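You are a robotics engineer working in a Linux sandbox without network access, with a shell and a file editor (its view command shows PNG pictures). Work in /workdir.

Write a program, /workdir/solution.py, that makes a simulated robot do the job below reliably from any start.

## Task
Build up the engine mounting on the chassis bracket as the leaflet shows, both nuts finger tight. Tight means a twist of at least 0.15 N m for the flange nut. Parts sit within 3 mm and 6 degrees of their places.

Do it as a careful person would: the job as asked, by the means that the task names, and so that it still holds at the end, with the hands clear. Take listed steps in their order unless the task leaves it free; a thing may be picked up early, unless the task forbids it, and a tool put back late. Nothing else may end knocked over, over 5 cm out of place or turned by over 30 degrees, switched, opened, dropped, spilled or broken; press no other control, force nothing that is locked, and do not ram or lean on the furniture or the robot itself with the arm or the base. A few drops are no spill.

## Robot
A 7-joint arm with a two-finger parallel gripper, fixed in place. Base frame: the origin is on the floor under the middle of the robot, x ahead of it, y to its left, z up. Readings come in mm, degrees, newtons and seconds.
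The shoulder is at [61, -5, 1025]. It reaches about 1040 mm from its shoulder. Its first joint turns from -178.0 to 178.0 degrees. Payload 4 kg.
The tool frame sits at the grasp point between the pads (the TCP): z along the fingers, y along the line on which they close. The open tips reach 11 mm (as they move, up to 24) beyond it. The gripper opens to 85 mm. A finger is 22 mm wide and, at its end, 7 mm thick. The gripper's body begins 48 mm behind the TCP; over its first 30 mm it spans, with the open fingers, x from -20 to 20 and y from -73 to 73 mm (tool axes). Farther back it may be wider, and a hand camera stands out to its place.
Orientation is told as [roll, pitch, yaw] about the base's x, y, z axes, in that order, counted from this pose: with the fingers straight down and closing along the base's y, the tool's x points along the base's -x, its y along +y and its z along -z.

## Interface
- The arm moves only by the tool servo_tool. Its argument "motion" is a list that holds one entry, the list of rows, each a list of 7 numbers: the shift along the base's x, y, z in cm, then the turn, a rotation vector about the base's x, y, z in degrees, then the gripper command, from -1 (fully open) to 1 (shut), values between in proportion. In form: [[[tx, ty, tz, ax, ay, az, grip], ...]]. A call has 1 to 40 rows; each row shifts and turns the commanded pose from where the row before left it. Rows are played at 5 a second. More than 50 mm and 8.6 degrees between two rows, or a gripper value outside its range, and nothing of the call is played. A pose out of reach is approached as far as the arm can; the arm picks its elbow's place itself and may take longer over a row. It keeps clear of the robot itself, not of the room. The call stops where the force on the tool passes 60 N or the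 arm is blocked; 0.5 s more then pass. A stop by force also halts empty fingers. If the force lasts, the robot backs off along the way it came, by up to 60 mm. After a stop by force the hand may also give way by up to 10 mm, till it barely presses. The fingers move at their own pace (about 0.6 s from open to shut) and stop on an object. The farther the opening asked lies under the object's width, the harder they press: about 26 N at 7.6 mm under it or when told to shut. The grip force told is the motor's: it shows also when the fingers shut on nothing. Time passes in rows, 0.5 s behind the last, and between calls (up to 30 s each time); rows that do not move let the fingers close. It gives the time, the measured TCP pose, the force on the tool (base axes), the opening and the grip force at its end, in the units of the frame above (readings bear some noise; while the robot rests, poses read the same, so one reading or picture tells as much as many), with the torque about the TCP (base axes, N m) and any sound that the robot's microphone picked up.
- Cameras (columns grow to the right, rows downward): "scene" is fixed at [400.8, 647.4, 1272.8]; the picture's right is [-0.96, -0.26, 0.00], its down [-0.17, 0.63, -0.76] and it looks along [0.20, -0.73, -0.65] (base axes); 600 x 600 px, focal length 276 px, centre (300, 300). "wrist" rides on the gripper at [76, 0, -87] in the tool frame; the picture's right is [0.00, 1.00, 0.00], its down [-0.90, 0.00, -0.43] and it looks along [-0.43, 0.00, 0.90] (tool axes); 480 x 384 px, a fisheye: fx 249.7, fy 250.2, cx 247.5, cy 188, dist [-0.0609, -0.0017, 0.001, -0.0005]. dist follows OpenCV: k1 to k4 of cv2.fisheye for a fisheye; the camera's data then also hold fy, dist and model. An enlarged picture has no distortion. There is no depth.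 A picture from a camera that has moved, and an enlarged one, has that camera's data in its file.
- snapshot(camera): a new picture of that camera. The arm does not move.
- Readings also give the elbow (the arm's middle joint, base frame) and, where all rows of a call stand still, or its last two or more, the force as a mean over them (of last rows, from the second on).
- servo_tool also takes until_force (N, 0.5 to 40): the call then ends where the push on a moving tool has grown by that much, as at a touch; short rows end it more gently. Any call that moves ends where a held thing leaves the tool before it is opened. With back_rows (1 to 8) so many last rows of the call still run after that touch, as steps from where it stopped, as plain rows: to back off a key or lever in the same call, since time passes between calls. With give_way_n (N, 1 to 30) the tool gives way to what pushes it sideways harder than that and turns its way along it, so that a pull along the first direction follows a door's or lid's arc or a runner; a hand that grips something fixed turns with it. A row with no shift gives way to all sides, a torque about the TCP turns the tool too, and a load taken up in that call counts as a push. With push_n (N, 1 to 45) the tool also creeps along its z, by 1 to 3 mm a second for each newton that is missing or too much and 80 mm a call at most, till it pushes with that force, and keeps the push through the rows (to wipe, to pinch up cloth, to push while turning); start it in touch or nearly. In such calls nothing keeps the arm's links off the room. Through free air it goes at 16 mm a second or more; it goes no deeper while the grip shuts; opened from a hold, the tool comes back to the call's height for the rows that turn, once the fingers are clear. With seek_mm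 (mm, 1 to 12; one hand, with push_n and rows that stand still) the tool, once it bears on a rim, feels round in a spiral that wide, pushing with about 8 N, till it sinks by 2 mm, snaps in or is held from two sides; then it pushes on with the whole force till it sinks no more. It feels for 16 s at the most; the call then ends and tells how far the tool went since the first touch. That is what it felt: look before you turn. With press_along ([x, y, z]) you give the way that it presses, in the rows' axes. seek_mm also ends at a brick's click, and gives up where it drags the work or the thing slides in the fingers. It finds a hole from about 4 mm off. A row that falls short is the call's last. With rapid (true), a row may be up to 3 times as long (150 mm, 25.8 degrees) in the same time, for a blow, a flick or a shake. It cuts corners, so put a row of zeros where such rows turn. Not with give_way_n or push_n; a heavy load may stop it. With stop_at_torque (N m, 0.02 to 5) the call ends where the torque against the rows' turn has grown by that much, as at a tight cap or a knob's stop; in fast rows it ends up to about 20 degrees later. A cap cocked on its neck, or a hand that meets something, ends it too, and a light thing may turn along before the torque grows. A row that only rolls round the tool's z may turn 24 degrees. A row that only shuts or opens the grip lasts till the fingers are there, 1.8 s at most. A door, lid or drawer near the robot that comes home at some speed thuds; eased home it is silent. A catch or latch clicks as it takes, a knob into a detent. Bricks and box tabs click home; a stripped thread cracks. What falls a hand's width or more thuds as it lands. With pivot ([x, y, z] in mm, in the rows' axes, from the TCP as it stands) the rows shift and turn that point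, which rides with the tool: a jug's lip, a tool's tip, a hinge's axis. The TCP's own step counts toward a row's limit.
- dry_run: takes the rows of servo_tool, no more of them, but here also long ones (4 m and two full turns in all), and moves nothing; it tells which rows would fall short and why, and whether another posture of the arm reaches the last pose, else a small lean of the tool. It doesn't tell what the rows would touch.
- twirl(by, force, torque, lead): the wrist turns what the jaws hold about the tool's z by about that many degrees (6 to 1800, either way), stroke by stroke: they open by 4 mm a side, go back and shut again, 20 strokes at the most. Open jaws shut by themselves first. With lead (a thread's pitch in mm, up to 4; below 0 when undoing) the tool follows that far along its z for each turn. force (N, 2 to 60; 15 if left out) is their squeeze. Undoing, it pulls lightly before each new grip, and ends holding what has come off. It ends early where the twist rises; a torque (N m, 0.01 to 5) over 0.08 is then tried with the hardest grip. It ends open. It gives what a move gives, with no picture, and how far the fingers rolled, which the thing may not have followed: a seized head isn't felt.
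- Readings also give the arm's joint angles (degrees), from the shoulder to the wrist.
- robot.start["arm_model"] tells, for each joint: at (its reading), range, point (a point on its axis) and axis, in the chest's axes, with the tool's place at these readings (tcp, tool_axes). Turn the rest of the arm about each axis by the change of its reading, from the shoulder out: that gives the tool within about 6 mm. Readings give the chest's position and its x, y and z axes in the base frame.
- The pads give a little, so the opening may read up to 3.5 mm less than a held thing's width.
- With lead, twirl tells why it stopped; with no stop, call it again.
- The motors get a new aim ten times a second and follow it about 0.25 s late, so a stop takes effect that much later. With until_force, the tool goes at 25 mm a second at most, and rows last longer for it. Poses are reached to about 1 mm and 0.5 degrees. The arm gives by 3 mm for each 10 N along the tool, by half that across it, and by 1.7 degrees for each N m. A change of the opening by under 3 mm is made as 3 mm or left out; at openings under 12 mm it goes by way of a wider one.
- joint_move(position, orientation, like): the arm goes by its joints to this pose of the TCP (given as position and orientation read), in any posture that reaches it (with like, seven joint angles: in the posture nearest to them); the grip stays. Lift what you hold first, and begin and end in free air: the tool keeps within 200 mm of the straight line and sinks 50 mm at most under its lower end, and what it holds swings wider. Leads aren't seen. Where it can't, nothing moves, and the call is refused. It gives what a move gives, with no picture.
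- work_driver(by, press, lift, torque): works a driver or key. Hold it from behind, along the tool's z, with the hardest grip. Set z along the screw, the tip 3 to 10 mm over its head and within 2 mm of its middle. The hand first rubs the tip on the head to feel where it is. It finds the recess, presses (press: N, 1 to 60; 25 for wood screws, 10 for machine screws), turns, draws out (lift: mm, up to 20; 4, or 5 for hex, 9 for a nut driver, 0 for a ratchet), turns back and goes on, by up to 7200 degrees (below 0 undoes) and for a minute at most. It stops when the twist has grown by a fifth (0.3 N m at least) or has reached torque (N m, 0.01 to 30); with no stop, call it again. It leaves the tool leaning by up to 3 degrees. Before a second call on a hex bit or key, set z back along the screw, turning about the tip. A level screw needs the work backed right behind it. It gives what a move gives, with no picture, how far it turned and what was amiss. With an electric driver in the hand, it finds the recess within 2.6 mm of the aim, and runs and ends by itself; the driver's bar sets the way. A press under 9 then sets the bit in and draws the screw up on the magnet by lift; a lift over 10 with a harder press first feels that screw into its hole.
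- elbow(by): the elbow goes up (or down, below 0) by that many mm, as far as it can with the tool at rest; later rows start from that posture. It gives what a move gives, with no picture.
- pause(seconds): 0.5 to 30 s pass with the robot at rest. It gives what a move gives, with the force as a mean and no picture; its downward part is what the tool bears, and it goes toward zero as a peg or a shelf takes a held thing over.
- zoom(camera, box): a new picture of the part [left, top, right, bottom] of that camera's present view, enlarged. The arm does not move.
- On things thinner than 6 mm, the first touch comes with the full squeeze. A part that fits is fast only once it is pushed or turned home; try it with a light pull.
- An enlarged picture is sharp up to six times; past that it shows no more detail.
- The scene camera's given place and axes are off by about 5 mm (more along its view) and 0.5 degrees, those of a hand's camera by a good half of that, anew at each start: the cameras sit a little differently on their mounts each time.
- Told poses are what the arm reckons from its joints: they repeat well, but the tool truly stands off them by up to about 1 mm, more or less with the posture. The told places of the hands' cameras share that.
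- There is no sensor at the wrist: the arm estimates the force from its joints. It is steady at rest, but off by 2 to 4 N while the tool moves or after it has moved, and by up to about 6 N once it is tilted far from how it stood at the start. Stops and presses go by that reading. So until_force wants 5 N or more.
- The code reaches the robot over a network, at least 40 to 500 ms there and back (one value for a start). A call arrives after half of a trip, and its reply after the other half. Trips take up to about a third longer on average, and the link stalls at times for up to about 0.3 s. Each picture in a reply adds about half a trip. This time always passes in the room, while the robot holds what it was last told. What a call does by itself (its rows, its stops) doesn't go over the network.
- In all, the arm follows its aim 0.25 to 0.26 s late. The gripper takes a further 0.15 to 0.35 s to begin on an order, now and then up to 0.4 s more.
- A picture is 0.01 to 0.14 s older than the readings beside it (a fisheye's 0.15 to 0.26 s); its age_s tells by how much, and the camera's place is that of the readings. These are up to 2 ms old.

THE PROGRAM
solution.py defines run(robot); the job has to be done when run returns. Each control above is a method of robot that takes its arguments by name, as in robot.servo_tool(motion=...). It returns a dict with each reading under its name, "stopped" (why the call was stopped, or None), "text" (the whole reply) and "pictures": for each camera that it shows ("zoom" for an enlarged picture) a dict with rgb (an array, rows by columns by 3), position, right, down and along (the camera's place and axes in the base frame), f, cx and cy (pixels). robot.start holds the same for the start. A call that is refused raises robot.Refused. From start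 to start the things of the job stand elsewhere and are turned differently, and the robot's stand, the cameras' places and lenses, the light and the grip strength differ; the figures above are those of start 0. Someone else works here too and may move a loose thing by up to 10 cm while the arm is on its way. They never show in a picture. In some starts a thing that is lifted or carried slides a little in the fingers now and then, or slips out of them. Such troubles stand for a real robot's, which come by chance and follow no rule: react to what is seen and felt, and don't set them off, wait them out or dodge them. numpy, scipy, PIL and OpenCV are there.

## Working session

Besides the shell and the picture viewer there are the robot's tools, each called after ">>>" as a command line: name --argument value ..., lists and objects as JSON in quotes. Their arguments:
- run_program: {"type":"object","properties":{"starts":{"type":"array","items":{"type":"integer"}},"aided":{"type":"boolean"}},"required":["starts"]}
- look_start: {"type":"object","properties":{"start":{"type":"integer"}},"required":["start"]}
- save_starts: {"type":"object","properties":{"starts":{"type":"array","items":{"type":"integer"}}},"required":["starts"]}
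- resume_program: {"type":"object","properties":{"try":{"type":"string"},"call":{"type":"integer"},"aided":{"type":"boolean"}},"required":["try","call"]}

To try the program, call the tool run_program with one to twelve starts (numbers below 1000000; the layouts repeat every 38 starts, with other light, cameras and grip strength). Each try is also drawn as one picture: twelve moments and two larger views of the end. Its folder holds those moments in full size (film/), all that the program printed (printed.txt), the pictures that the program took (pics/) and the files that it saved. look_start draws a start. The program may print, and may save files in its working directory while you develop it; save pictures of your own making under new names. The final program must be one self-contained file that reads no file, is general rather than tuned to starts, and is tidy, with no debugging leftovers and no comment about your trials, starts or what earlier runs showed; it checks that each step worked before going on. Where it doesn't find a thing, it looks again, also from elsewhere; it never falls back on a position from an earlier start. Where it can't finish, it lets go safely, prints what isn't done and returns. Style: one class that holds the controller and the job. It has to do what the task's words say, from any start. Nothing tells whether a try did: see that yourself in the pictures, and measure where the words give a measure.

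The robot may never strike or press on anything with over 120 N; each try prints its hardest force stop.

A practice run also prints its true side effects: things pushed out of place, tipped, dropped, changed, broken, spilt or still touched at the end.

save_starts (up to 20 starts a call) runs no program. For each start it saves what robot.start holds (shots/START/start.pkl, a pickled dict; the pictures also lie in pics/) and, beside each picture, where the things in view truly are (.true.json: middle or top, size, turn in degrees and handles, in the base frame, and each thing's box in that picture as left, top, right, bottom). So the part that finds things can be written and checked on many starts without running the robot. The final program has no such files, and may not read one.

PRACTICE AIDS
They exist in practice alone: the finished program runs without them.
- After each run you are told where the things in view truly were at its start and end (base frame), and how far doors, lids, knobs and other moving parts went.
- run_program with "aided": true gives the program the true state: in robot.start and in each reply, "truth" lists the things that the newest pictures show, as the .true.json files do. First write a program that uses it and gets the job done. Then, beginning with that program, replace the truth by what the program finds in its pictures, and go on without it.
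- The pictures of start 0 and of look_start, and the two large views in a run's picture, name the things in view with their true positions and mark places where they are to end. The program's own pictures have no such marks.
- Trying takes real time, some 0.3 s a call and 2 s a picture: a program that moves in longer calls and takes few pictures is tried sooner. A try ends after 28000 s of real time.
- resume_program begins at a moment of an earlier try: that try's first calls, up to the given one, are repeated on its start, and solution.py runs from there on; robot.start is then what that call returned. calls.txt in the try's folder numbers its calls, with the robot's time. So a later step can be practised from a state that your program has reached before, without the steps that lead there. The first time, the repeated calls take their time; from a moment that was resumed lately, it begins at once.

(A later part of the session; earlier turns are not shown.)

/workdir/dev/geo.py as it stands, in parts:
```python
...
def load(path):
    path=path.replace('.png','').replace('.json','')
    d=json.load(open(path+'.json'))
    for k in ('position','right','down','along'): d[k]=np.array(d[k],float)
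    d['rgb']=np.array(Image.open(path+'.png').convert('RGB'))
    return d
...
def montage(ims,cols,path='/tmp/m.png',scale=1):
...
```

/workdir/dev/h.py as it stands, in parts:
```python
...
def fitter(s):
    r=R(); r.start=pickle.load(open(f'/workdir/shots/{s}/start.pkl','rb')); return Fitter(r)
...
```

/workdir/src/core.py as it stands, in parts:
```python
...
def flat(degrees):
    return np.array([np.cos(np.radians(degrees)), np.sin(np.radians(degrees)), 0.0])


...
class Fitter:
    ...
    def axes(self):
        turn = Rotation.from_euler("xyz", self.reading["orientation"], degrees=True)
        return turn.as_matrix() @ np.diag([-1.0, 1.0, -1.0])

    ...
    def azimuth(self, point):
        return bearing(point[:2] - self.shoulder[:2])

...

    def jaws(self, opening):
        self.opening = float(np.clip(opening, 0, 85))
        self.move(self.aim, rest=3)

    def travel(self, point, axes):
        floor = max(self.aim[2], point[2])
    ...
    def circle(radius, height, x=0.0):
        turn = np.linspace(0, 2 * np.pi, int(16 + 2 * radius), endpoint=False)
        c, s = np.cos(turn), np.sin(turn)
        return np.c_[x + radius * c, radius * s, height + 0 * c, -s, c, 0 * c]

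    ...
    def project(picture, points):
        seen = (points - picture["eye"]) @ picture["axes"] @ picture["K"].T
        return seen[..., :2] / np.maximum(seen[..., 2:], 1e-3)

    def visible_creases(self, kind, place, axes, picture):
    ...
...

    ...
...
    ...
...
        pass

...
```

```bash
        both = sides[1][1][rows, np.clip(columns - shift, 0, grid[2][0] - 1).astype(int)] > 0
        shift -= np.median(np.r_[shift[both & (shift < 1.2)], 0])
        feet = np.c_[np.c_[columns, rows, np.ones_like(rows)] @ grid[0].T, np.full(len(rows), self.level)]
        return (feet + (shift / (shift + np.hypot(*base[:2]) * scale))[:, None] * (eye - feet))[both]

    def cells(self, points):
        cells = np.round((points[..., :2] - self.middle[:2]) / 2).astype(int) + len(self.relief) // 2
        return tuple(np.moveaxis(np.clip(cells, 0, len(self.relief) - 1), -1, 0)[::-1])

    def map_relief(self, left, right):
        points = self.stereo_points(left, right)
        fresh = np.full_like(self.relief, -99.0)
        np.maximum.at(fresh, self.cells(points), points[:, 2] - self.level)
        fresh = cv2.medianBlur(fresh, 3)
        tall = (self.relief > 60) & (fresh > 10)
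        self.relief = np.where(tall, np.maximum(self.relief, fresh), np.where(fresh > -99, fresh, self.relief))

    def relief_at(self, points, margin):
        disc = cv2.getStructuringElement(cv2.MORPH_ELLIPSE, (margin // 2 * 2 + 1,) * 2)
        return cv2.dilate(self.relief, disc)[self.cells(points)]

    def stamp(self, part, height, margin):
        reach = SPAN / 2 * part.axes[:, 0] if part.kind == "foot" else np.zeros(3)
        ends = (tuple(int(i) for i in self.cells(part.place + side * reach)[::-1]) for side in (-1, 1))
        cv2.line(self.relief, *ends, float(height), int(KINDS[part.kind].radius + margin))

    @staticmethod
    def hand_points(width):
        tip, inner = fingertip(width), width / 2
        boxes = [(-20, 20, -73, 73, -45), (-56, 46, -46, 46, -76), (40, 102, -26, 26, -74), (-48, 48, -48, 48, -140)]
        for side in (-1, 1):
            boxes += [(-11, 11, side * inner, side * (inner + 7), tip),
                      (-16, 16, side * inner, side * (inner + 22), tip - 30)]
        points = []
        for x0, x1, y0, y1, z in boxes:
            gap = 5 if z > -30 else 12
            xs, ys = (np.linspace(a, b, int(abs(b - a) / gap) + 2) for a, b in ((x0, x1), (y0, y1)))
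            points += [(x, y, z) for x in xs for y in ys]
            points += [(x, y, z - up) for x in (x0, x1) for y in ys[::2] for up in (15, 35, 60, 90)[:2 + 2 * (z < -70)]]
        return np.array(points)

    def room(self, points):
        heights = points[..., 2] - self.level
        room = 0
        for margin in (0, 2, 4, 6, 8, 10, 12, 14):
            relief = self.relief_at(points, margin)
            room = room + 2 * ((relief < 5.5) | (heights > relief + margin / 2)).all(-1)
        return room - 2

    # ---- finding things

    def find_bracket(self):
        eye = np.r_[(self.shoulder + 400 * flat(self.azimuth(self.aim)))[:2], self.aim[2] + 150]
        visited = []
        for attempt in range(10):
            heading = self.azimuth(eye)
            pictures = [picture for side in (25, -25)
                        for picture in self.sweep(eye + side * flat(heading + 90), heading, 18.0, self.move)]
            level = self.rough_level(pictures)
            goal = self.shoulder + 550 * flat(self.azimuth(self.position) + 30 * (attempt + 1) * (-1) ** attempt)
            if level is not None:
                self.level = level
                score, angle, spot = self.best_bracket(pictures, eye + 100 * flat(heading))
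                if score > 0.5 and abs(wrap(self.azimuth(spot) - heading)) < 15 or score > 0.62:
                    self.middle, self.lengthwise = np.r_[spot, level], angle
                    return
                if score > 0.3 and all(apart(spot, other) > 80 for other in visited):
                    goal = spot
            visited.append(goal)
            eye[:2] = (self.shoulder + np.clip(apart(goal, self.shoulder) - 70, 330, 560) * flat(self.azimuth(goal)))[:2]
        raise Stuck("the bracket was not found")

    def best_bracket(self, pictures, around):
        grid = self.grid(around, 600, 0.5)
        flanges, deck = (self.edge_field(pictures, self.level + height, grid) for height in (4, DECK))
        found = []
        for angle in np.arange(0, 180, 2.0):
            score = (0.7 * self.box_score(deck, (99.5, 39.5), angle, 0.5, 2)
                     + 0.3 * self.box_score(flanges, (99.5, 60), angle, 0.5, 0))
            found += [(value, angle, spot) for value, spot in self.peaks(score, grid, -1, 1, 1)]
        return max(found, key=lambda entry: entry[0])

    def survey(self):
        inward = self.lengthwise + 90
        inward += 180 * (abs(wrap(inward - self.azimuth(self.middle))) > 90)
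        self.inward, self.sideways = flat(inward), flat(inward + 90)
        pairs = [self.stereo(self.middle + u * self.sideways + n * self.inward, 370, self.move, slant)
                 for u, n, slant in ((-190, -50, 0), (-20, -50, 0), (150, -50, 0), (90, 150, 22), (-190, 150, 22))]
        low = []
        for heading in (inward + 90, inward - 90):
            self.move(self.middle + 260 * UP, self.hand_axes(heading), pace=40, rest=0)
            low += self.sweep(self.middle + 240 * UP + 76 * flat(heading), heading, 0, self.move)
            self.move(self.middle + 260 * UP, rest=0)
        pictures = [picture for pair in pairs for side in pair for picture in side]
        self.calibrate(pictures + low)
        self.middle[2] = self.level
        self.studs = [self.fit(Part("stud", self.middle + side * SPAN / 2 * self.sideways + DECK * UP, EYE),
                               low + pictures[6:12], 4 * EYE[:2]) for side in (-1, 1)]
        if abs(apart(self.studs[0].place, self.studs[1].place) - SPAN) > 2:
            raise Stuck("the studs were not found")
        self.relief = np.zeros((901, 901), np.float32)
        for pair in pairs[::-1]:
            self.map_relief(*pair)
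        self.parts = self.detect(pictures, self.grid(self.middle, (540, 300), 1.0, inward + 90))

    def detect(self, pictures, grid):
        fields = {height: self.edge_field(pictures, self.level + height, grid) for height in (3, 8, 14, 21, 44)}
        found = []
        for name, kind in KINDS.items():
            score = np.mean([self.ring_score(fields[height], radius) for radius, height in kind.rings], axis=0)
            spots = [np.r_[spot, self.level] for _, spot in self.peaks(score, grid, 0.42, 20, 6)]
            guesses = [Part(name, spot, EYE) for spot in spots]
            if name == "foot":
                guesses = [Part(name, (a + b) / 2, spin(UP, bearing(b - a))) for a, b in combinations(spots, 2)
                           if abs(apart(a, b) - SPAN) < 4]
            for guess in guesses:
                showing = [p for p in pictures if (abs(self.project(p, guess.place + 10 * UP) - 240) < 235).all()]
                showing.sort(key=lambda p: apart(p["eye"], guess.place))
                if abs(self.relief_at(guess.place, int(kind.radius)) - kind.height) < 14:
                    found.append(self.fit_standing(guess, showing[:4], 1.0))
        found = [part for part in found if part.score > KINDS[part.kind].least]
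        parts = []
        for part in sorted(found, key=lambda p: -p.score - KINDS[p.kind].favour - KINDS[p.kind].radius / 50):
            if all(apart(part.place, other.place) > KINDS[other.kind].radius for other in parts):
                parts.append(part)
        return parts

    def scan(self, spot, slant=0.0):
        left, right = self.stereo(np.r_[spot[:2], self.level], 330, self.travel, slant)
        self.map_relief(left, right)
        found = self.detect(left + right, self.grid(spot, (300, 170), 1.0, self.azimuth(spot) + 90))
        self.parts = found + [part for part in self.parts if apart(part.place, spot) > 90
                              and all(apart(part.place, other.place) > 15 for other in found)]
        return found

    def look_for(self, kind):
        stops = [self.middle + u * self.sideways + n * self.inward
                 for u, n in ((0, -60), (-250, -60), (-460, -100), (-460, 120), (-200, 130), (100, 130), (270, 0))]
        while True:
            known = [part for part in self.parts if part.kind == kind]
            if known:
                spot = min(known, key=lambda part: apart(part.place, self.shoulder)).place
            elif stops:
                spot = stops.pop(0)
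            else:
                raise Stuck(f"no {kind} was found")
            near = [part for part in self.scan(spot) if part.kind == kind and apart(part.place, spot) < 130]
            if near:
                return min(near, key=lambda part: apart(part.place, spot))

    # ---- picking

    def grasp_pose(self, part, heading, lean, width):
        kind, axes = KINDS[part.kind], self.hand_axes(heading, lean)
        corner = 8 * np.sign(lean) * min(abs(lean) / 15, 1) * (kind.tips < 6)
        lowest = 8 * np.sin(np.radians(abs(lean))) + corner * np.sin(np.radians(-lean))
        return part.place + (kind.tips + lowest) * UP - axes @ (-corner, 0, fingertip(width)), axes

    def plan_grasp(self, part):
        kind, radial = KINDS[part.kind], self.azimuth(part.place)
        self.stamp(part, 0, 6)
        step, first = {"foot": (180, bearing(part.axes[:, 0])), "nut": (60, bearing(part.axes[:, 0]))}.get(
            part.kind, (10, radial))
        headings = [h for h in first + np.arange(0, 360, step) if abs(wrap(h - radial)) <= 140]
        plans = []
        for gap in (16, 9):
            poses = [(heading, lean, *self.grasp_pose(part, heading, lean, kind.width))
                     for heading in headings for lean in (0, 5, 10, 15, 20, 26, 33, 40, -5, -10, -15, -20, -26)]
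            poses = [pose for pose in poses if all(self.reachable(pose[2] + up * UP, pose[3]) for up in (0, 130))]
            body = np.r_[self.hand_points(kind.width + gap), self.hand_points(kind.width)]
            rooms = self.room(np.array([point + body @ axes.T for _, _, point, axes in poses])) if poses else []
            plans += [(3 * min(room, 8) + room - 0.9 * abs(lean) - 4 * (lean != 0) + gap / 3
                       - 0.02 * abs(wrap(heading - radial)), room, heading, lean, gap)
                      for (heading, lean, _, _), room in zip(poses, rooms) if room >= 0]
        if not plans:
            raise Stuck(f"the {part.kind} cannot be reached")
        return max(plans)[2:]

    def check_standing(self, part, doubt):
        kind = KINDS[part.kind]
        picture = self.close_up(part.place + kind.height / 2 * UP,
                                85 if part.kind == "foot" else np.hypot(kind.radius, kind.height / 2) + 8)
        found = self.fit_standing(part, [picture], doubt)
        return found if found.score > kind.least - 0.2 else None

    def pick(self, part):
        kind = KINDS[part.kind]
        heading, lean, gap = self.plan_grasp(part)
        self.opening = kind.width + gap
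        point, axes = self.grasp_pose(part, heading, lean, kind.width)
        self.travel(point + (kind.height - kind.tips + 25) * UP, axes)
        part = self.check_standing(part, 2.0)
        if not part:
            return False
        if part.kind in ("foot", "nut"):
            step = 180 if part.kind == "foot" else 60
            heading += (bearing(part.axes[:, 0]) - heading + step / 2) % step - step / 2
        point, axes = self.grasp_pose(part, heading, lean, kind.width)
        self.move(np.r_[point[:2], self.aim[2] - 10], axes, rest=1)
        if not self.move(point, pace=5, until_force=9):
            self.move(self.aim + 50 * UP)
            return False
        self.settle(point)
        self.jaws(0)
        part = self.check_standing(part, 1.0) if abs(self.width - kind.width + 1) < 4 else None
        if not part:
            self.jaws(kind.width + gap)
            self.move(self.aim + 50 * UP)
            return False
        self.held = self.in_hand(part)
        self.parts = [other for other in self.parts if apart(other.place, part.place) > 15]
        self.move(self.aim + 15 * UP, pace=8, rest=1)
        return True

    def in_hand(self, part):
        return Part(part.kind, (part.place - self.position) @ self.axes, self.axes.T @ part.axes, part.score)

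    def in_room(self, part):
        return Part(part.kind, self.position + self.axes @ part.place, self.axes @ part.axes, part.score)

    def holding(self):
        return self.width > KINDS[self.held.kind].width - 6

    def check_held(self):
        kind, part = KINDS[self.held.kind], self.in_room(self.held)
        picture = self.close_up(part.place + kind.height / 2 * part.axes[:, 2],
                                85 if part.kind == "foot" else np.hypot(kind.radius, kind.height / 2) + 10)
        x, y, z = self.axes.T
        self.held = self.in_hand(self.fit(part, [picture], [2 * x, 0.3 * y, 2 * z], [0.7 * x, 3 * y]))

    # ---- placing

    def upright_axes(self, heading):
        axis = self.held.axes[:, 2]
        level = Rotation.align_vectors([UP], [self.hand_axes(heading) @ axis])[0].as_matrix()
        return level @ self.hand_axes(heading)

    def put_on(self, number):
        kind = KINDS[self.held.kind]
        line = self.studs[1].place - self.studs[0].place
        heading = bearing(line) + 180 * (abs(wrap(bearing(line) - self.azimuth(self.middle))) > 90)
        foot = self.held.kind == "foot"

        def goal(height):
            middle = (self.studs[0].place + self.studs[1].place) / 2 if foot else self.studs[number].place
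            return np.r_[middle[:2], self.level + height]

        axes = self.upright_axes(heading)
        back = 0 if foot else kind.radius + 22
        self.travel(goal(STUD_TOP + 14) - back * flat(heading) - axes @ self.held.place, axes)
        if not self.holding():
            return False
        if not foot:
            stud = self.studs[number]
            self.studs[number] = self.fit(stud, [self.close_up(goal(STUD_TOP - 6), 20)], 1.5 * EYE[:2])
        self.check_held()
        axes = self.upright_axes(heading)
        self.settle(goal(STUD_TOP + 6) - axes @ self.held.place, axes)
        seat = STUD_TOP - 4 if self.held.kind == "nut" else kind.seat
        self.move(self.aim - (STUD_TOP + 6 - seat + 5) * UP, pace=3, until_force=9)
        gap = self.in_room(self.held).place[2] - self.level - seat
        self.note("gap", gap, self.reading["force"], self.reading["stopped"])
        if self.held.kind == "nut":
            return True
        if gap > 3:
            raise Stuck("blocked")
        self.jaws(self.width + 11)
        name, self.held = self.held.kind, None
        self.move(np.r_[self.aim[:2], self.level + 140], pace=15)
        placed = Part(name, goal(seat), spin(UP, bearing(line)))
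        picture = self.close_up(placed.place + kind.height / 2 * UP, 85 if foot else 40)
        self.fit(placed, [picture], 1.5 * EYE)
        self.stamp(placed, max(STUD_TOP, seat + kind.height), 0)
        return True

    def note(self, *values):
        pass

    def job(self):
        self.find_bracket()
        self.survey()
        for name in KINDS:
            for number in range(1 if name == "foot" else 2):
                for attempt in range(4):
                    if self.pick(self.look_for(name)) and self.put_on(number):
                        break
                    self.held = None
                if name == "nut":
                    return
EOF
cat > src/dbg.py <<'EOF'


import pickle, time, traceback
np.set_printoptions(suppress=True, linewidth=200, precision=2)


class Debug(Fitter):
    shots, fits, scans = [], [], []

    def note(self, *values):
        print(f"[{self.reading['time']:.0f}]", *[np.round(v, 2) if isinstance(v, (float, np.ndarray)) else v for v in values])

    def move(self, point, axes=None, pace=30.0, rest=3, **options):
        ok = super().move(point, axes, pace, rest, **options)
        if not ok:
            self.note("  short", np.array(point), self.position, self.reading["stopped"], self.reading["joint angles"], self.reading["force"])
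        if self.reading.get("sound") or "sound" in self.reading["text"] or "heard" in self.reading["text"]:
            self.note("  TEXT", self.reading["text"])
        return ok

    def best_bracket(self, pictures, around):
        r = super().best_bracket(pictures, around)
        self.note("bracket", self.level, *r)
        return r

    def survey(self):
        super().survey()
        self.note("level", self.level, self.mount_error, *[(s.place.round(1).tolist(), round(s.score, 2)) for s in self.studs])

    def detect(self, pictures, grid):
        r = super().detect(pictures, grid)
        self.note("detect", " ".join(f"{p.kind.replace(' ', '_')}({(p.place - self.middle) @ self.sideways:.0f},{(p.place - self.middle) @ self.inward:.0f}){p.score:.2f}" for p in r))
        return r

    def stereo(self, *a, **k):
        r = super().stereo(*a, **k)
        self.scans.append(r)
        return r

    def plan_grasp(self, part):
        r = super().plan_grasp(part)
        self.note("plan", part.kind, part.place, "reach", round(apart(part.place, self.shoulder)), "twist", round(wrap(r[0] - self.azimuth(part.place))), r[1:])
        return r

    def close_up(self, point, radius):
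        p = super().close_up(point, radius)
        p["close"] = True
        return p

    def fit(self, part, pictures, shifts, turns=()):
        r = super().fit(part, pictures, shifts, turns)
        if pictures and pictures[0].get("close"):
            turn = Rotation.from_matrix(r.axes @ part.axes.T).as_rotvec(degrees=True)
            self.note(f"  fit{len(self.fits)}", part.kind, r.score, "shift", (r.place - part.place) @ self.axes, "turn", turn @ self.axes, "w", self.width)
            self.fits.append((vars(part), vars(r), pictures, np.array(shifts), np.array(turns)))
        return r

    def save(self):
        state = {k: v for k, v in vars(self).items() if k not in ("robot", "lens", "reading")}
        for k in ("parts", "studs"):
            state[k] = [vars(p) for p in state.get(k, [])]
        state["held"] = vars(self.held) if self.held else None
        pickle.dump(dict(fits=self.fits, scans=self.scans, state=state), open("log.pkl", "wb"))


def run(robot):
    f = Debug(robot)
    try:
        f.job()
    except Exception:
        traceback.print_exc()
    f.save()
EOF
cat > mk.sh <<'EOF'
#!/bin/bash
cat /workdir/src/core.py /workdir/src/dbg.py $@ > /workdir/solution.py
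python -c "import ast;ast.parse(open('/workdir/solution.py').read())"
EOF
chmod +x mk.sh; ./mk.sh; mv mk.sh dev/
```

```text
(no output)
```

>>> run_program --starts '[0]'

```text
start 0: the program ran to its end; ended at 1177 s after 666 calls; force stops 0; side effects: none; picture: runs/011_start0/film.png
truly, at the start (base frame, mm): 
truly, at the end (base frame, mm): 
43 cup down 0.89 shift [ 0.22 -0.06  0.27] turn [ 0.04  0.15 -0.  ] w 53.2
[987]   short [590.83 164.12 807.72] [592.7 163.7 812.4] stopped in row 11: the force on the tool changed by as much as was asked; the commanded pose now lies on the row's line, as far along as the tool got [47.6, 60.6, 63.2, 81.6, -54.9, 71.7, -24.1] [-1.7, -2.6, 1.7]
[987] gap -0.07 [-1.7, -2.6, 1.7] stopped in row 11: the force on the tool changed by as much as was asked; the commanded pose now lies on the row's line, as far along as the tool got
[992]   fit44 cup down 0.8 shift [ 0.11  0.02 -0.21] turn [0. 0. 0.] w 64.5
[1001] detect cup_down(-246,-1)0.95 rubber_up(-160,9)0.85 rubber_down(-258,-112)0.82 nut(-284,64)0.69 nut(3,104)0.64
[1001] plan cup down [724.43  31.61 719.66] reach 665 twist 110 (0, 16)
[1014]   fit45 cup down 0.95 shift [ 0.11 -0.28 -0.  ] turn [0. 0. 0.] w 71.3
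[1024]   fit46 cup down 0.89 shift [-0.02  0.44  0.  ] turn [0. 0. 0.] w 54.3
[1036]   fit47 stud 0.55 shift [ 0.12 -0.16 -0.  ] turn [0. 0. 0.] w 54.3
[1036]   fit48 cup down 0.89 shift [-0.33 -0.63  0.44] turn [-0.16  0.13 -0.  ] w 54.3
[1042]   short [510.62 245.9  807.24] [511.5 246.3 812.1] stopped in row 11: the force on the tool changed by as much as was asked; the commanded pose now lies on the row's line, as far along as the tool got [63.8, 59.3, 67.6, 91.9, -57.8, 70.0, -29.1] [-1.5, -1.5, 2.0]
[1042] gap -0.14 [-1.5, -1.5, 2.0] stopped in row 11: the force on the tool changed by as much as was asked; the commanded pose now lies on the row's line, as far along as the tool got
[1047]   fit49 cup down 0.77 shift [ 0.57 -0.86 -0.12] turn [0. 0. 0.] w 65.6
[1057] detect rubber_up(-160,9)0.85 nut(-284,64)0.66 nut(3,104)0.66
[1057] plan nut [618.21 279.37 719.66] reach 626 twist -26 (0, 16)
[1066]   fit50 nut 0.66 shift [-0.22 -0.47  0.  ] turn [0.   0.   1.17] w 34.3
[1087] detect rubber_up(-160,9)0.85 nut(3,104)0.67 nut(-284,64)0.65
[1087] plan nut [618.41 279.94 719.66] reach 627 twist -20 (0, 16)
[1097]   fit51 nut 0.65 shift [ 0.02 -0.32  0.  ] turn [0.   0.02 4.85] w 33.7
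[1118] detect rubber_up(-160,9)0.84 nut(-284,64)0.65 nut(4,105)0.65
[1118] plan nut [618.28 280.63 719.66] reach 627 twist 29 (0, 16)
[1128]   fit52 nut 0.58 shift [-0.01 -0.1   0.  ] turn [0.   0.01 3.5 ] w 33.7
[1153] detect rubber_up(-160,9)0.85 nut(3,104)0.70 nut(-284,64)0.66
[1153] plan nut [618.3  280.52 719.66] reach 627 twist -19 (0, 16)
[1162]   fit53 nut 0.65 shift [-0.29 -0.43  0.  ] turn [0.   0.01 5.18] w 34.1
```

```bash
cd /workdir && sed 's/stopped in row.*tool got/STOP/' runs/011_start0/printed.txt | cut -c1-260
```

```text
[10] bracket 719.4 0.75 136.0 [548.21 203.  ]
[85] detect cup_down(-246,-1)0.96 rubber_up(-160,9)0.89 cup_down(260,20)0.95 cup_up(-133,-125)0.85 cup_up(159,-148)0.84 rubber_up(177,-32)0.82 rubber_down(-257,-112)0.87 foot(16,-116)0.84 rubber_down(237,-127)0.86 nut(3,104)0.72 sleeve(-355,90)0.74 sleeve(-101
[85] level 719.66 [-1.28 -0.51 -2.53  0.02 -0.08  0.23] ([592.5, 164.5, 747.7], 0.75) ([510.5, 246.4, 747.7], 0.65)
[111] detect cup_up(158,-149)0.91 rubber_up(177,-32)0.84 cup_up(-133,-125)0.82 rubber_down(237,-128)0.88 foot(16,-116)0.80
[111] plan cup up [331.01 205.9  719.66] reach 343 twist 0 (0, 16)
[122]   fit0 cup up 0.88 shift [ 0.21 -0.14 -0.  ] turn [0. 0. 0.] w 71.9
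[132]   fit1 cup up 0.86 shift [-0.2 -0.7 -0. ] turn [0. 0. 0.] w 55.7
[140]   fit2 stud 0.91 shift [ 0.34  0.08 -0.  ] turn [0. 0. 0.] w 55.7
[140]   fit3 cup up 0.87 shift [-0.45  0.35  0.08] turn [ 0.06 -0.28 -0.  ] w 55.7
[151]   short [593.12 163.22 766.31] [592.5 164.2 769.3] STOP [30.2, 52.3, 23.9, 82.2, -24.4, 50.9, -43.8] [-2.1, 0.7, 4.1]
[151] gap -0.18 [-2.1, 0.7, 4.1] STOP
[156]   fit4 cup up 0.7 shift [-0.41  0.04  0.  ] turn [0. 0. 0.] w 67.1
[166] detect cup_up(-133,-125)0.92 rubber_up(-160,9)0.87 rubber_down(-257,-112)0.84 foot(16,-116)0.82 nut(3,104)0.71
[166] plan cup up [557.35  20.45 719.66] reach 498 twist 10 (0, 16)
[176]   fit5 cup up 0.89 shift [ 0.13 -0.34  0.  ] turn [0. 0. 0.] w 72.4
[186]   fit6 cup up 0.85 shift [ 0.03 -0.62  0.  ] turn [0. 0. 0.] w 54.8
[193]   fit7 stud 0.9 shift [ 0.1  -0.09 -0.  ] turn [0. 0. 0.] w 54.8
[193]   fit8 cup up 0.84 shift [-0.76  0.18  0.48] turn [-0.14 -0.2  -0.  ] w 54.8
[208]   short [510.87 246.75 765.89] [510.8 246.4 769.5] STOP [44.8, 48.6, 27.4, 92.8, -29.2, 45.7, -49.4] [-0.5, -0.7, 1.2]
[208] gap -0.78 [-0.5, -0.7, 1.2] STOP
[213]   fit9 cup up 0.72 shift [-0.59 -0.71  0.04] turn [0. 0. 0.] w 65.6
[223] detect cup_down(-246,-1)0.93 rubber_up(-159,9)0.84 sleeve(-101,155)0.82 sleeve(-354,90)0.77 nut(3,104)0.68 nut(-284,64)0.65
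[223] plan sleeve [729.   244.37 719.66] reach 714 twist 0 (5, 16)
[232]   fit10 sleeve 0.78 shift [-0.42  0.05 -0.04] turn [0. 0. 0.] w 34.3
[247]   fit11 sleeve 0.81 shift [ 0.36 -0.78  0.03] turn [0. 0. 0.] w 17.2
[254]   fit12 stud 0.84 shift [-0.03 -0.33 -0.  ] turn [0. 0. 0.] w 17.2
[254]   fit13 sleeve 0.83 shift [-0.18 -0.55  0.06] turn [ 0.46  0.31 -0.  ] w 17.2
[268]   short [590.62 165.53 794.77] [590.7 165.6 800. ] STOP [37.3, 49.7, 31.3, 84.3, -24.4, 51.1, -45.5] [-0.3, 2.2, 3.2]
[268] gap -0.1 [-0.3, 2.2, 3.2] STOP
[273]   fit14 sleeve 0.65 shift [-1.96  1.12  3.08] turn [0. 0. 0.] w 28.4
[282] detect cup_down(-246,-1)0.97 sleeve(-354,90)0.79 nut(-283,64)0.67
[282] plan sleeve [865.59  21.58 719.66] reach 806 twist -20 (26, 16)
[291]   fit15 sleeve 0.86 shift [-0.44 -0.04 -0.21] turn [0. 0. 0.] w 34.3
[305]   fit16 sleeve 0.81 shift [ 0.28 -0.69  0.14] turn [0. 0. 0.] w 18.0
[313]   fit17 stud 0.88 shift [-0.15 -0.03 -0.07] turn [0. 0. 0.] w 18.0
[313]   fit18 sleeve 0.78 shift [-2.49 -0.43  3.67] turn [ 0.02 -0.37 -0.  ] w 18.0
[322] gap -4.46 [-1.0, 0.5, 5.7] None
[327]   fit19 sleeve 0.75 shift [-0.18  0.19  1.4 ] turn [0. 0. 0.] w 28.8
[338] detect rubber_up(177,-32)0.89 cup_down(260,20)0.95 rubber_down(237,-127)0.88 foot(16,-116)0.82 nut(3,104)0.78
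[338] plan rubber up [398.41 303.11 719.66] reach 457 twist -60 (0, 16)
[350]   fit20 rubber up 0.88 shift [-0.05 -0.35  0.  ] turn [0. 0. 0.] w 64.0
[375] detect rubber_up(178,-31)0.89 cup_down(260,20)0.95 rubber_down(237,-127)0.88 foot(16,-116)0.81 nut(3,104)0.79
[375] plan rubber up [398.77 303.8  719.66] reach 458 twist 30 (0, 16)
[387]   fit21 rubber up 0.84 shift [ 0.24 -0.    0.  ] turn [0. 0. 0.] w 64.0
[413] detect rubber_up(178,-31)0.90 cup_down(260,20)0.95 rubber_down(237,-127)0.88 foot(16,-116)0.81 nut(3,104)0.77
[413] plan rubber up [398.41 303.95 719.66] reach 458 twist 30 (0, 16)
[424]   fit22 rubber up 0.03 shift [-4.05 -6.04  0.02] turn [0. 0. 0.] w 64.5
[433] detect cup_down(260,20)0.95 rubber_up(166,-93)0.87 rubber_down(237,-127)0.88 foot(16,-116)0.81 nut(3,104)0.75
[433] plan rubber up [364.7  251.5  719.66] reach 398 twist 0 (0, 16)
[444]   fit23 rubber up 0.86 shift [ 0.04  0.12 -0.  ] turn [0. 0. 0.] w 64.5
[470] detect rubber_up(167,-93)0.89 cup_down(260,20)0.95 rubber_down(237,-127)0.89 foot(16,-116)0.81
[470] plan rubber up [363.84 251.82 719.66] reach 398 twist 0 (0, 16)
[480]   fit24 rubber up 0.86 shift [ 0.32 -0.05 -0.  ] turn [0. 0. 0.] w 64.0
[502] detect rubber_up(166,-93)0.89 cup_down(260,20)0.95 rubber_down(237,-127)0.89 foot(16,-116)0.81
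[502] plan rubber up [363.98 251.47 719.66] reach 397 twist -40 (0, 16)
[514]   fit25 rubber up 0.9 shift [ 0.   -0.18  0.  ] turn [0. 0. 0.] w 64.0
[540] detect rubber_up(167,-93)0.89 cup_down(260,20)0.95 rubber_down(237,-127)0.89 foot(16,-116)0.81
[540] plan rubber up [363.97 252.13 719.66] reach 398 twist 0 (0, 16)
[550]   fit26 rubber up 0.86 shift [ 0.24 -0.16  0.  ] turn [0. 0. 0.] w 64.5
[576] detect rubber_up(167,-92)0.89 cup_down(260,20)0.95 rubber_down(237,-127)0.89 foot(16,-116)0.81
[576] plan rubber up [363.57 252.86 719.66] reach 398 twist 0 (0, 16)
[587]   fit27 rubber up 0.87 shift [ 0.29 -0.13 -0.  ] turn [0. 0. 0.] w 64.9
[613] detect cup_down(260,20)0.92 rubber_up(168,-94)0.82 foot(16,-116)0.84 rubber_down(-257,-112)0.82 rubber_down(237,-127)0.82
[613] plan foot [456.32 130.8  719.66] reach 419 twist -73 (0, 16)
[626]   fit28 foot 0.84 shift [ 0.1  -0.23  0.  ] turn [ 0.    0.   -0.15] w 28.4
[640]   fit29 foot 0.87 shift [ 0.09 -0.49  0.  ] turn [0.   0.   0.39] w 12.1
[646]   fit30 foot 0.88 shift [-0.45 -0.2   0.45] turn [ 0.03 -0.2   0.  ] w 12.1
[658] gap -6.34 [0.0, -1.4, -3.5] None
[662]   fit31 foot 0.48 shift [ 0.81 -0.35  6.83] turn [0. 0. 0.] w 22.9
[673] detect rubber_up(168,-94)0.92 cup_down(260,20)0.97 rubber_down(237,-128)0.92
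[673] plan rubber down [289.23 275.84 719.66] reach 362 twist 0 (-10, 16)
[682]   fit32 rubber down 0.8 shift [ 0.43 -0.2  -0.07] turn [0. 0. 0.] w 64.5
[704] detect rubber_up(168,-93)0.91 cup_down(260,20)0.96 rubber_down(237,-127)0.92
[704] plan rubber down [289.35 276.15 719.66] reach 363 twist -20 (-15, 16)
[714]   fit33 rubber down 0.78 shift [ 0.38 -0.15 -0.1 ] turn [0. 0. 0.] w 64.5
[737] detect rubber_up(168,-94)0.92 cup_down(260,20)0.96 rubber_down(237,-127)0.93
[737] plan rubber down [288.93 276.29 719.66] reach 363 twist -20 (-5, 16)
[747]   fit34 rubber down 0.8 shift [ 0.42 -0.3  -0.04] turn [0. 0. 0.] w 64.0
[770] detect rubber_up(168,-94)0.92 cup_down(260,20)0.97 rubber_down(238,-127)0.93
[770] plan rubber down [288.61 276.95 719.66] reach 363 twist -20 (-5, 16)
[779]   fit35 rubber down 0.8 shift [ 0.24 -0.34 -0.02] turn [0. 0. 0.] w 64.0
[802] detect rubber_up(168,-94)0.92 cup_down(260,20)0.96 rubber_down(239,-127)0.92
[802] plan rubber down [288.01 277.67 719.66] reach 363 twist -70 (-10, 16)
[812]   fit36 rubber down 0.8 shift [ 0.13 -0.33 -0.02] turn [0. 0. 0.] w 64.0
[837] detect rubber_up(168,-94)0.92 cup_down(260,20)0.97 rubber_down(239,-127)0.93
[837] plan rubber down [288.17 278.19 719.66] reach 364 twist -10 (-5, 16)
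[846]   fit37 rubber down 0.8 shift [ 0.54 -0.24 -0.05] turn [0. 0. 0.] w 64.5
[870] detect rubber_up(168,-94)0.92 cup_down(260,20)0.96 rubber_down(240,-127)0.93
[870] plan rubber down [287.98 278.41 719.66] reach 364 twist -20 (-5, 16)
[880]   fit38 rubber down 0.79 shift [ 0.49 -0.14 -0.04] turn [0. 0. 0.] w 64.5
[905] detect rubber_up(168,-94)0.91 cup_down(260,20)0.97 rubber_down(240,-126)0.92
[905] plan rubber down [287.72 278.74 719.66] reach 364 twist -20 (-5, 16)
[915]   fit39 rubber down 0.79 shift [ 0.42 -0.34 -0.04] turn [0. 0. 0.] w 64.0
[941] detect cup_down(260,20)0.95 rubber_up(168,-94)0.84 nut(3,104)0.70 sleeve(357,-58)0.51
[941] plan cup down [375.12 398.41 719.66] reach 512 twist -70 (0, 16)
[953]   fit40 cup down 0.96 shift [ 0.18 -0.19 -0.  ] turn [0. 0. 0.] w 71.3
[967]   fit41 cup down 0.96 shift [-0.8  -0.77 -0.  ] turn [0. 0. 0.] w 53.2
[975]   fit42 stud 0.49 shift [-0.06  0.15 -0.  ] turn [0. 0. 0.] w 53.2
[975]   fit43 cup down 0.89 shift [ 0.22 -0.06  0.27] turn [ 0.04  0.15 -0.  ] w 53.2
[987]   short [590.83 164.12 807.72] [592.7 163.7 812.4] STOP [47.6, 60.6, 63.2, 81.6, -54.9, 71.7, -24.1] [-1.7, -2.6, 1.7]
[987] gap -0.07 [-1.7, -2.6, 1.7] STOP
[992]   fit44 cup down 0.8 shift [ 0.11  0.02 -0.21] turn [0. 0. 0.] w 64.5
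[1001] detect cup_down(-246,-1)0.95 rubber_up(-160,9)0.85 rubber_down(-258,-112)0.82 nut(-284,64)0.69 nut(3,104)0.64
[1001] plan cup down [724.43  31.61 719.66] reach 665 twist 110 (0, 16)
[1014]   fit45 cup down 0.95 shift [ 0.11 -0.28 -0.  ] turn [0. 0. 0.] w 71.3
[1024]   fit46 cup down 0.89 shift [-0.02  0.44  0.  ] turn [0. 0. 0.] w 54.3
[1036]   fit47 stud 0.55 shift [ 0.12 -0.16 -0.  ] turn [0. 0. 0.] w 54.3
[1036]   fit48 cup down 0.89 shift [-0.33 -0.63  0.44] turn [-0.16  0.13 -0.  ] w 54.3
[1042]   short [510.62 245.9  807.24] [511.5 246.3 812.1] STOP [63.8, 59.3, 67.6, 91.9, -57.8, 70.0, -29.1] [-1.5, -1.5, 2.0]
[1042] gap -0.14 [-1.5, -1.5, 2.0] STOP
[1047]   fit49 cup down 0.77 shift [ 0.57 -0.86 -0.12] turn [0. 0. 0.] w 65.6
[1057] detect rubber_up(-160,9)0.85 nut(-284,64)0.66 nut(3,104)0.66
[1057] plan nut [618.21 279.37 719.66] reach 626 twist -26 (0, 16)
[1066]   fit50 nut 0.66 shift [-0.22 -0.47  0.  ] turn [0.   0.   1.17] w 34.3
[1087] detect rubber_up(-160,9)0.85 nut(3,104)0.67 nut(-284,64)0.65
[1087] plan nut [618.41 279.94 719.66] reach 627 twist -20 (0, 16)
[1097]   fit51 nut 0.65 shift [ 0.02 -0.32  0.  ] turn [0.   0.02 4.85] w 33.7
[1118] detect rubber_up(-160,9)0.84 nut(-284,64)0.65 nut(4,105)0.65
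[1118] plan nut [618.28 280.63 719.66] reach 627 twist 29 (0, 16)
[1128]   fit52 nut 0.58 shift [-0.01 -0.1   0.  ] turn [0.   0.01 3.5 ] w 33.7
[1153] detect rubber_up(-160,9)0.85 nut(3,104)0.70 nut(-284,64)0.66
[1153] plan nut [618.3  280.52 719.66] reach 627 twist -19 (0, 16)
[1162]   fit53 nut 0.65 shift [-0.29 -0.43  0.  ] turn [0.   0.01 5.18] w 34.1
```

View /workdir/runs/011_start0/film.png

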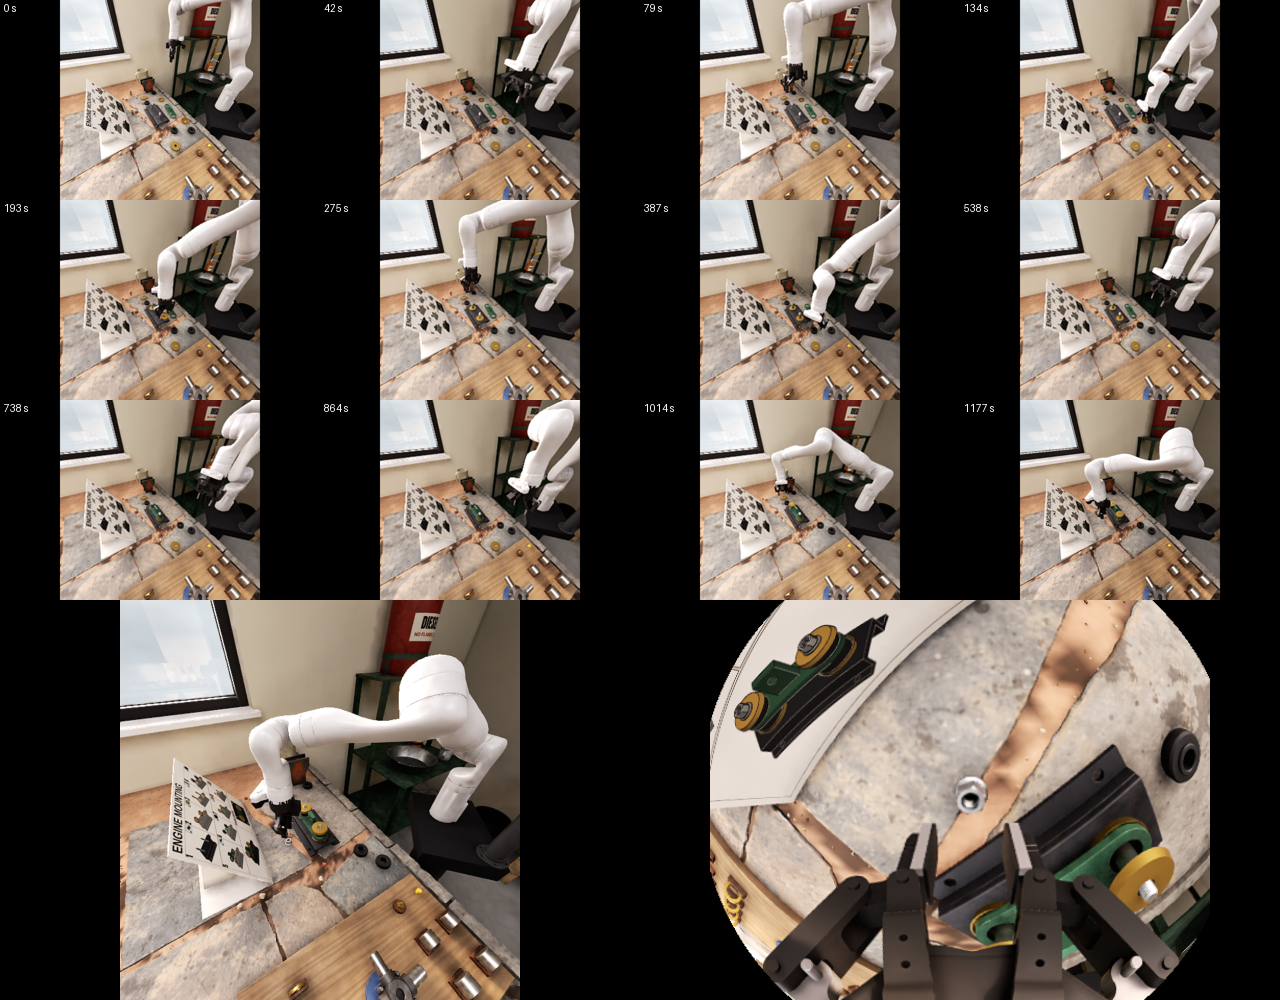

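```bash
cd /workdir && cat > dev/fits.py <<'EOF'
from h import *
import re
run=sys.argv[1]; s=int(re.search(r'start(\d+)',run).group(1))
f=fitter(0); L=pickle.load(open(f'/workdir/runs/{run}/log.pkl','rb'))
idx=[int(a) for a in sys.argv[2:]] or range(len(L['fits']))
size=480 if len(idx)<=12 else 300 if len(idx)<=30 else 190
ims=[]
for i in idx:
    a,b,pics,_,_=L['fits'][i]; p=pics[0]
    im=cv2.resize(p['rgb'],(size,size*p['rgb'].shape[0]//p['rgb'].shape[1]),interpolation=cv2.INTER_AREA); k=size/p['rgb'].shape[1]
    pts,_=f.visible_creases(b['kind'],b['place'],b['axes'],p)
    for q in (f.project(p,b['place']+pts@b['axes'].T)+.5)*k-.5: cv2.circle(im,tuple(np.round(q*8).astype(int)),6 if size>200 else 3,(255,0,255),-1,cv2.LINE_AA,3)
    cv2.putText(im,f"{i} {b['kind']} {b['score']:.2f}",(2,14),0,0.5,(0,255,0),1); ims.append(im)
montage(ims,{480:4,300:6,190:10}[size])
EOF
cd dev && python fits.py 011_start0 1 2 3 4 11 13 14 16 18 30 42 50
```

```text
(no output)
```

View /tmp/m.png

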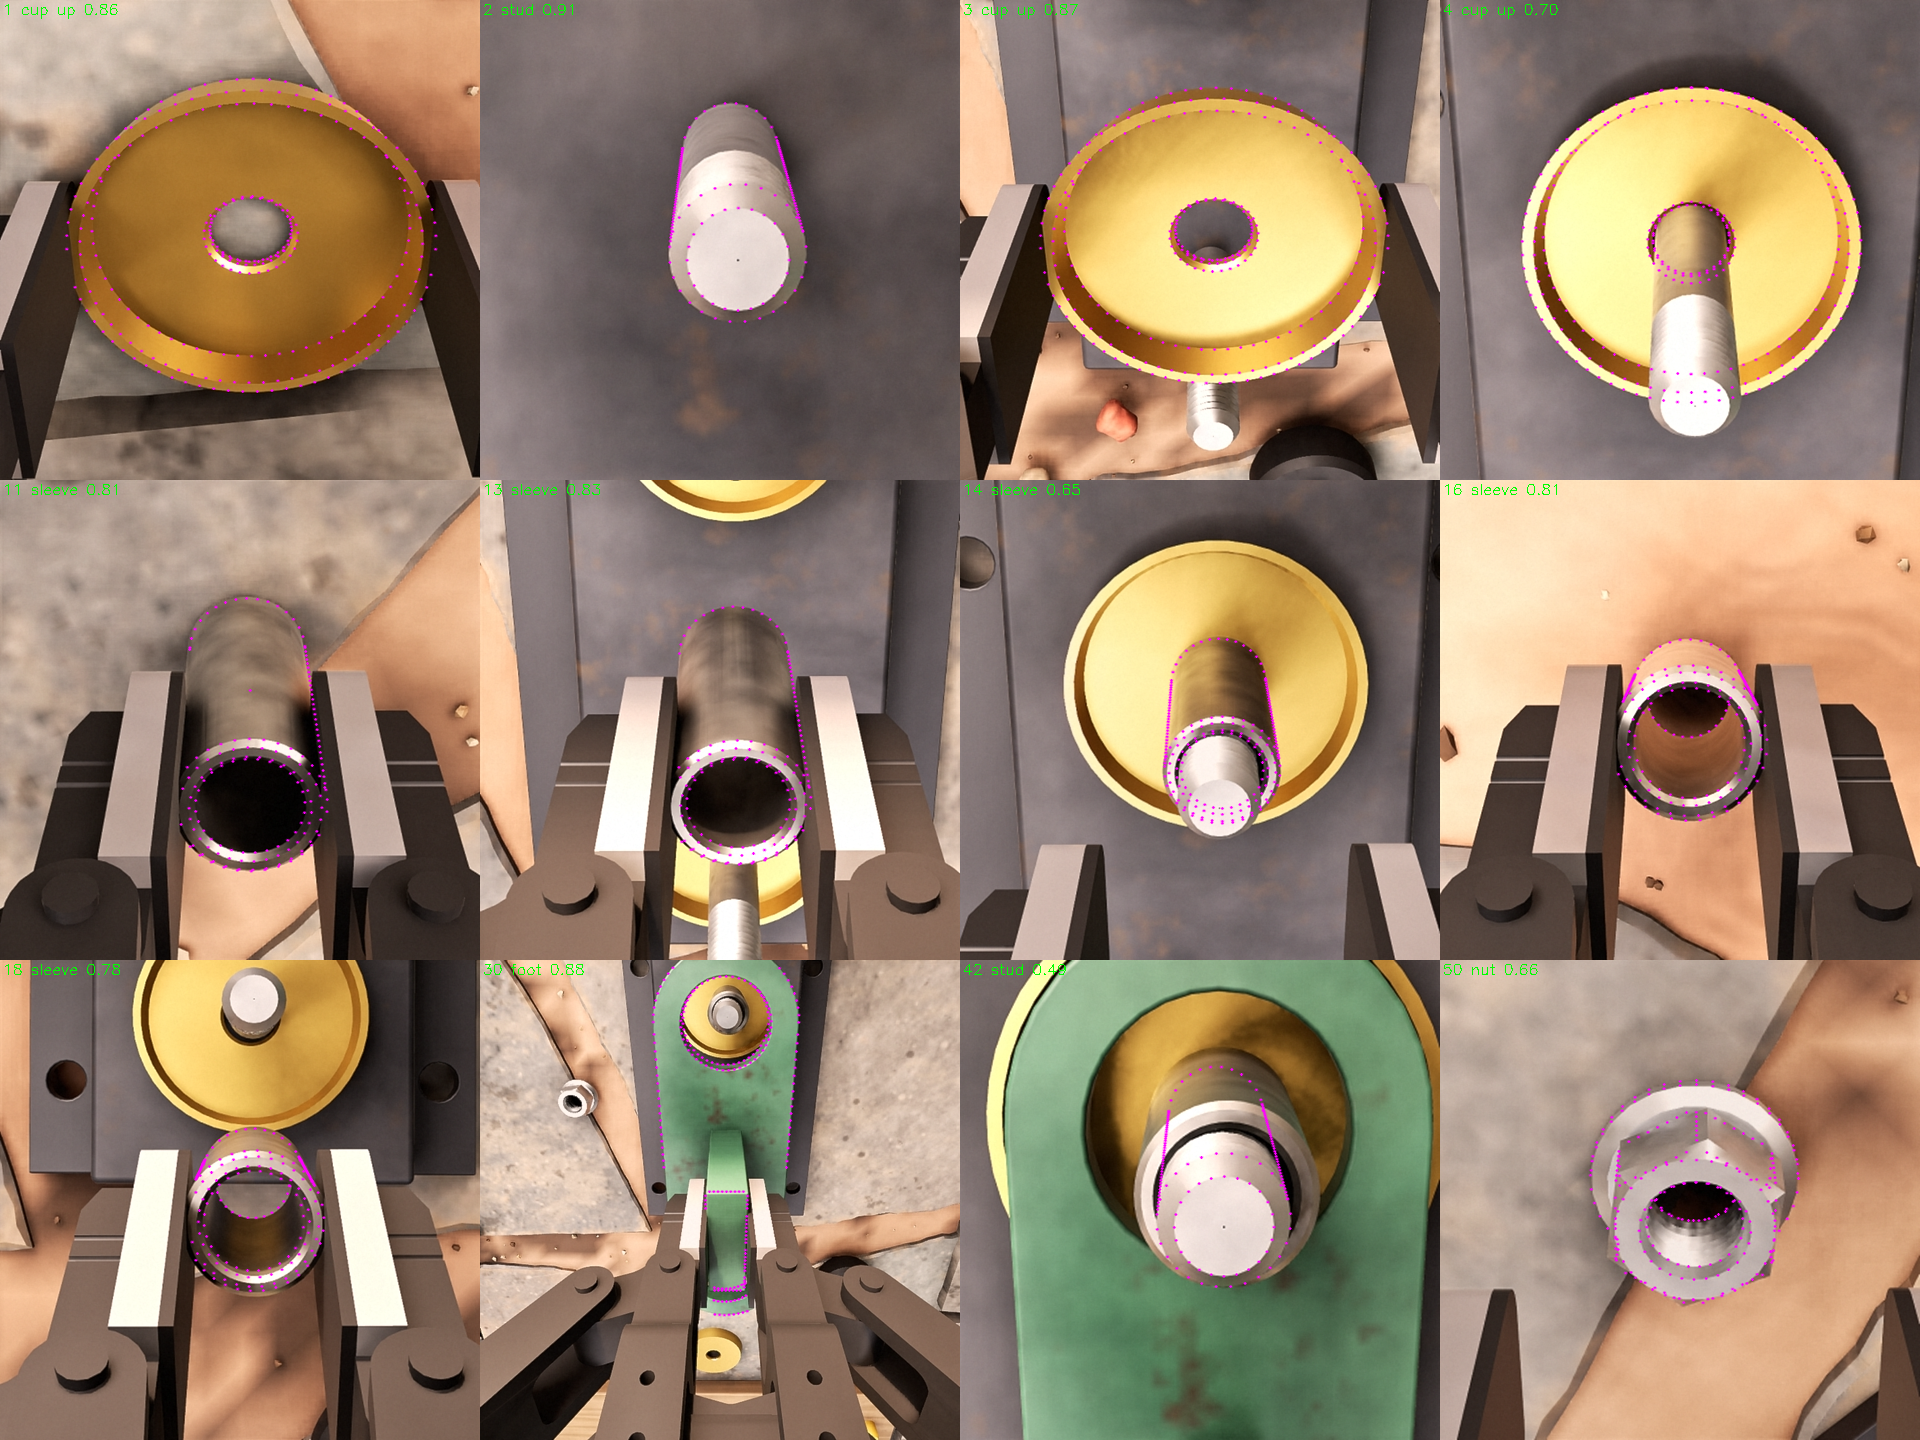

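```bash
cd /workdir && python - <<'EOF'
s=open('src/core.py').read()
s=s.replace('''    def jaws(self, opening):''','''    def raise_elbow(self):
        across = flat(self.azimuth(self.position - self.hand_length * self.axes[:, 2]) + 90)
        if abs((self.reading["elbow"] - self.shoulder) @ across) > 90:
            self.note("elbow", self.reading["elbow"], self.reading["joint angles"], self.position)
            self.reading = self.robot.elbow(by=250)
            self.note("elbow", self.reading["elbow"], self.reading["joint angles"], self.position, self.reading["text"][:200])

    def jaws(self, opening):''')
s=s.replace('''        self.map_relief(left, right)
        found = self.detect(left''','''        self.raise_elbow()
        self.map_relief(left, right)
        found = self.detect(left''')
s=s.replace("if abs(self.width - kind.width + 1) < 4 else None","if abs(self.width - kind.width) < 12 else None")
s=s.replace("KINDS[self.held.kind].width - 6","KINDS[self.held.kind].width - 12")
open('src/core.py','w').write(s)
s=open('src/dbg.py').read()
s=s.replace('''    def best_bracket''','''    def jaws(self, opening):
        super().jaws(opening)
        self.note("  jaws", opening, self.width, self.reading["grip_force"], self.reading["force"])

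    def best_bracket''')
open('src/dbg.py','w').write(s)
EOF
dev/mk.sh
```

```text
(no output)
```

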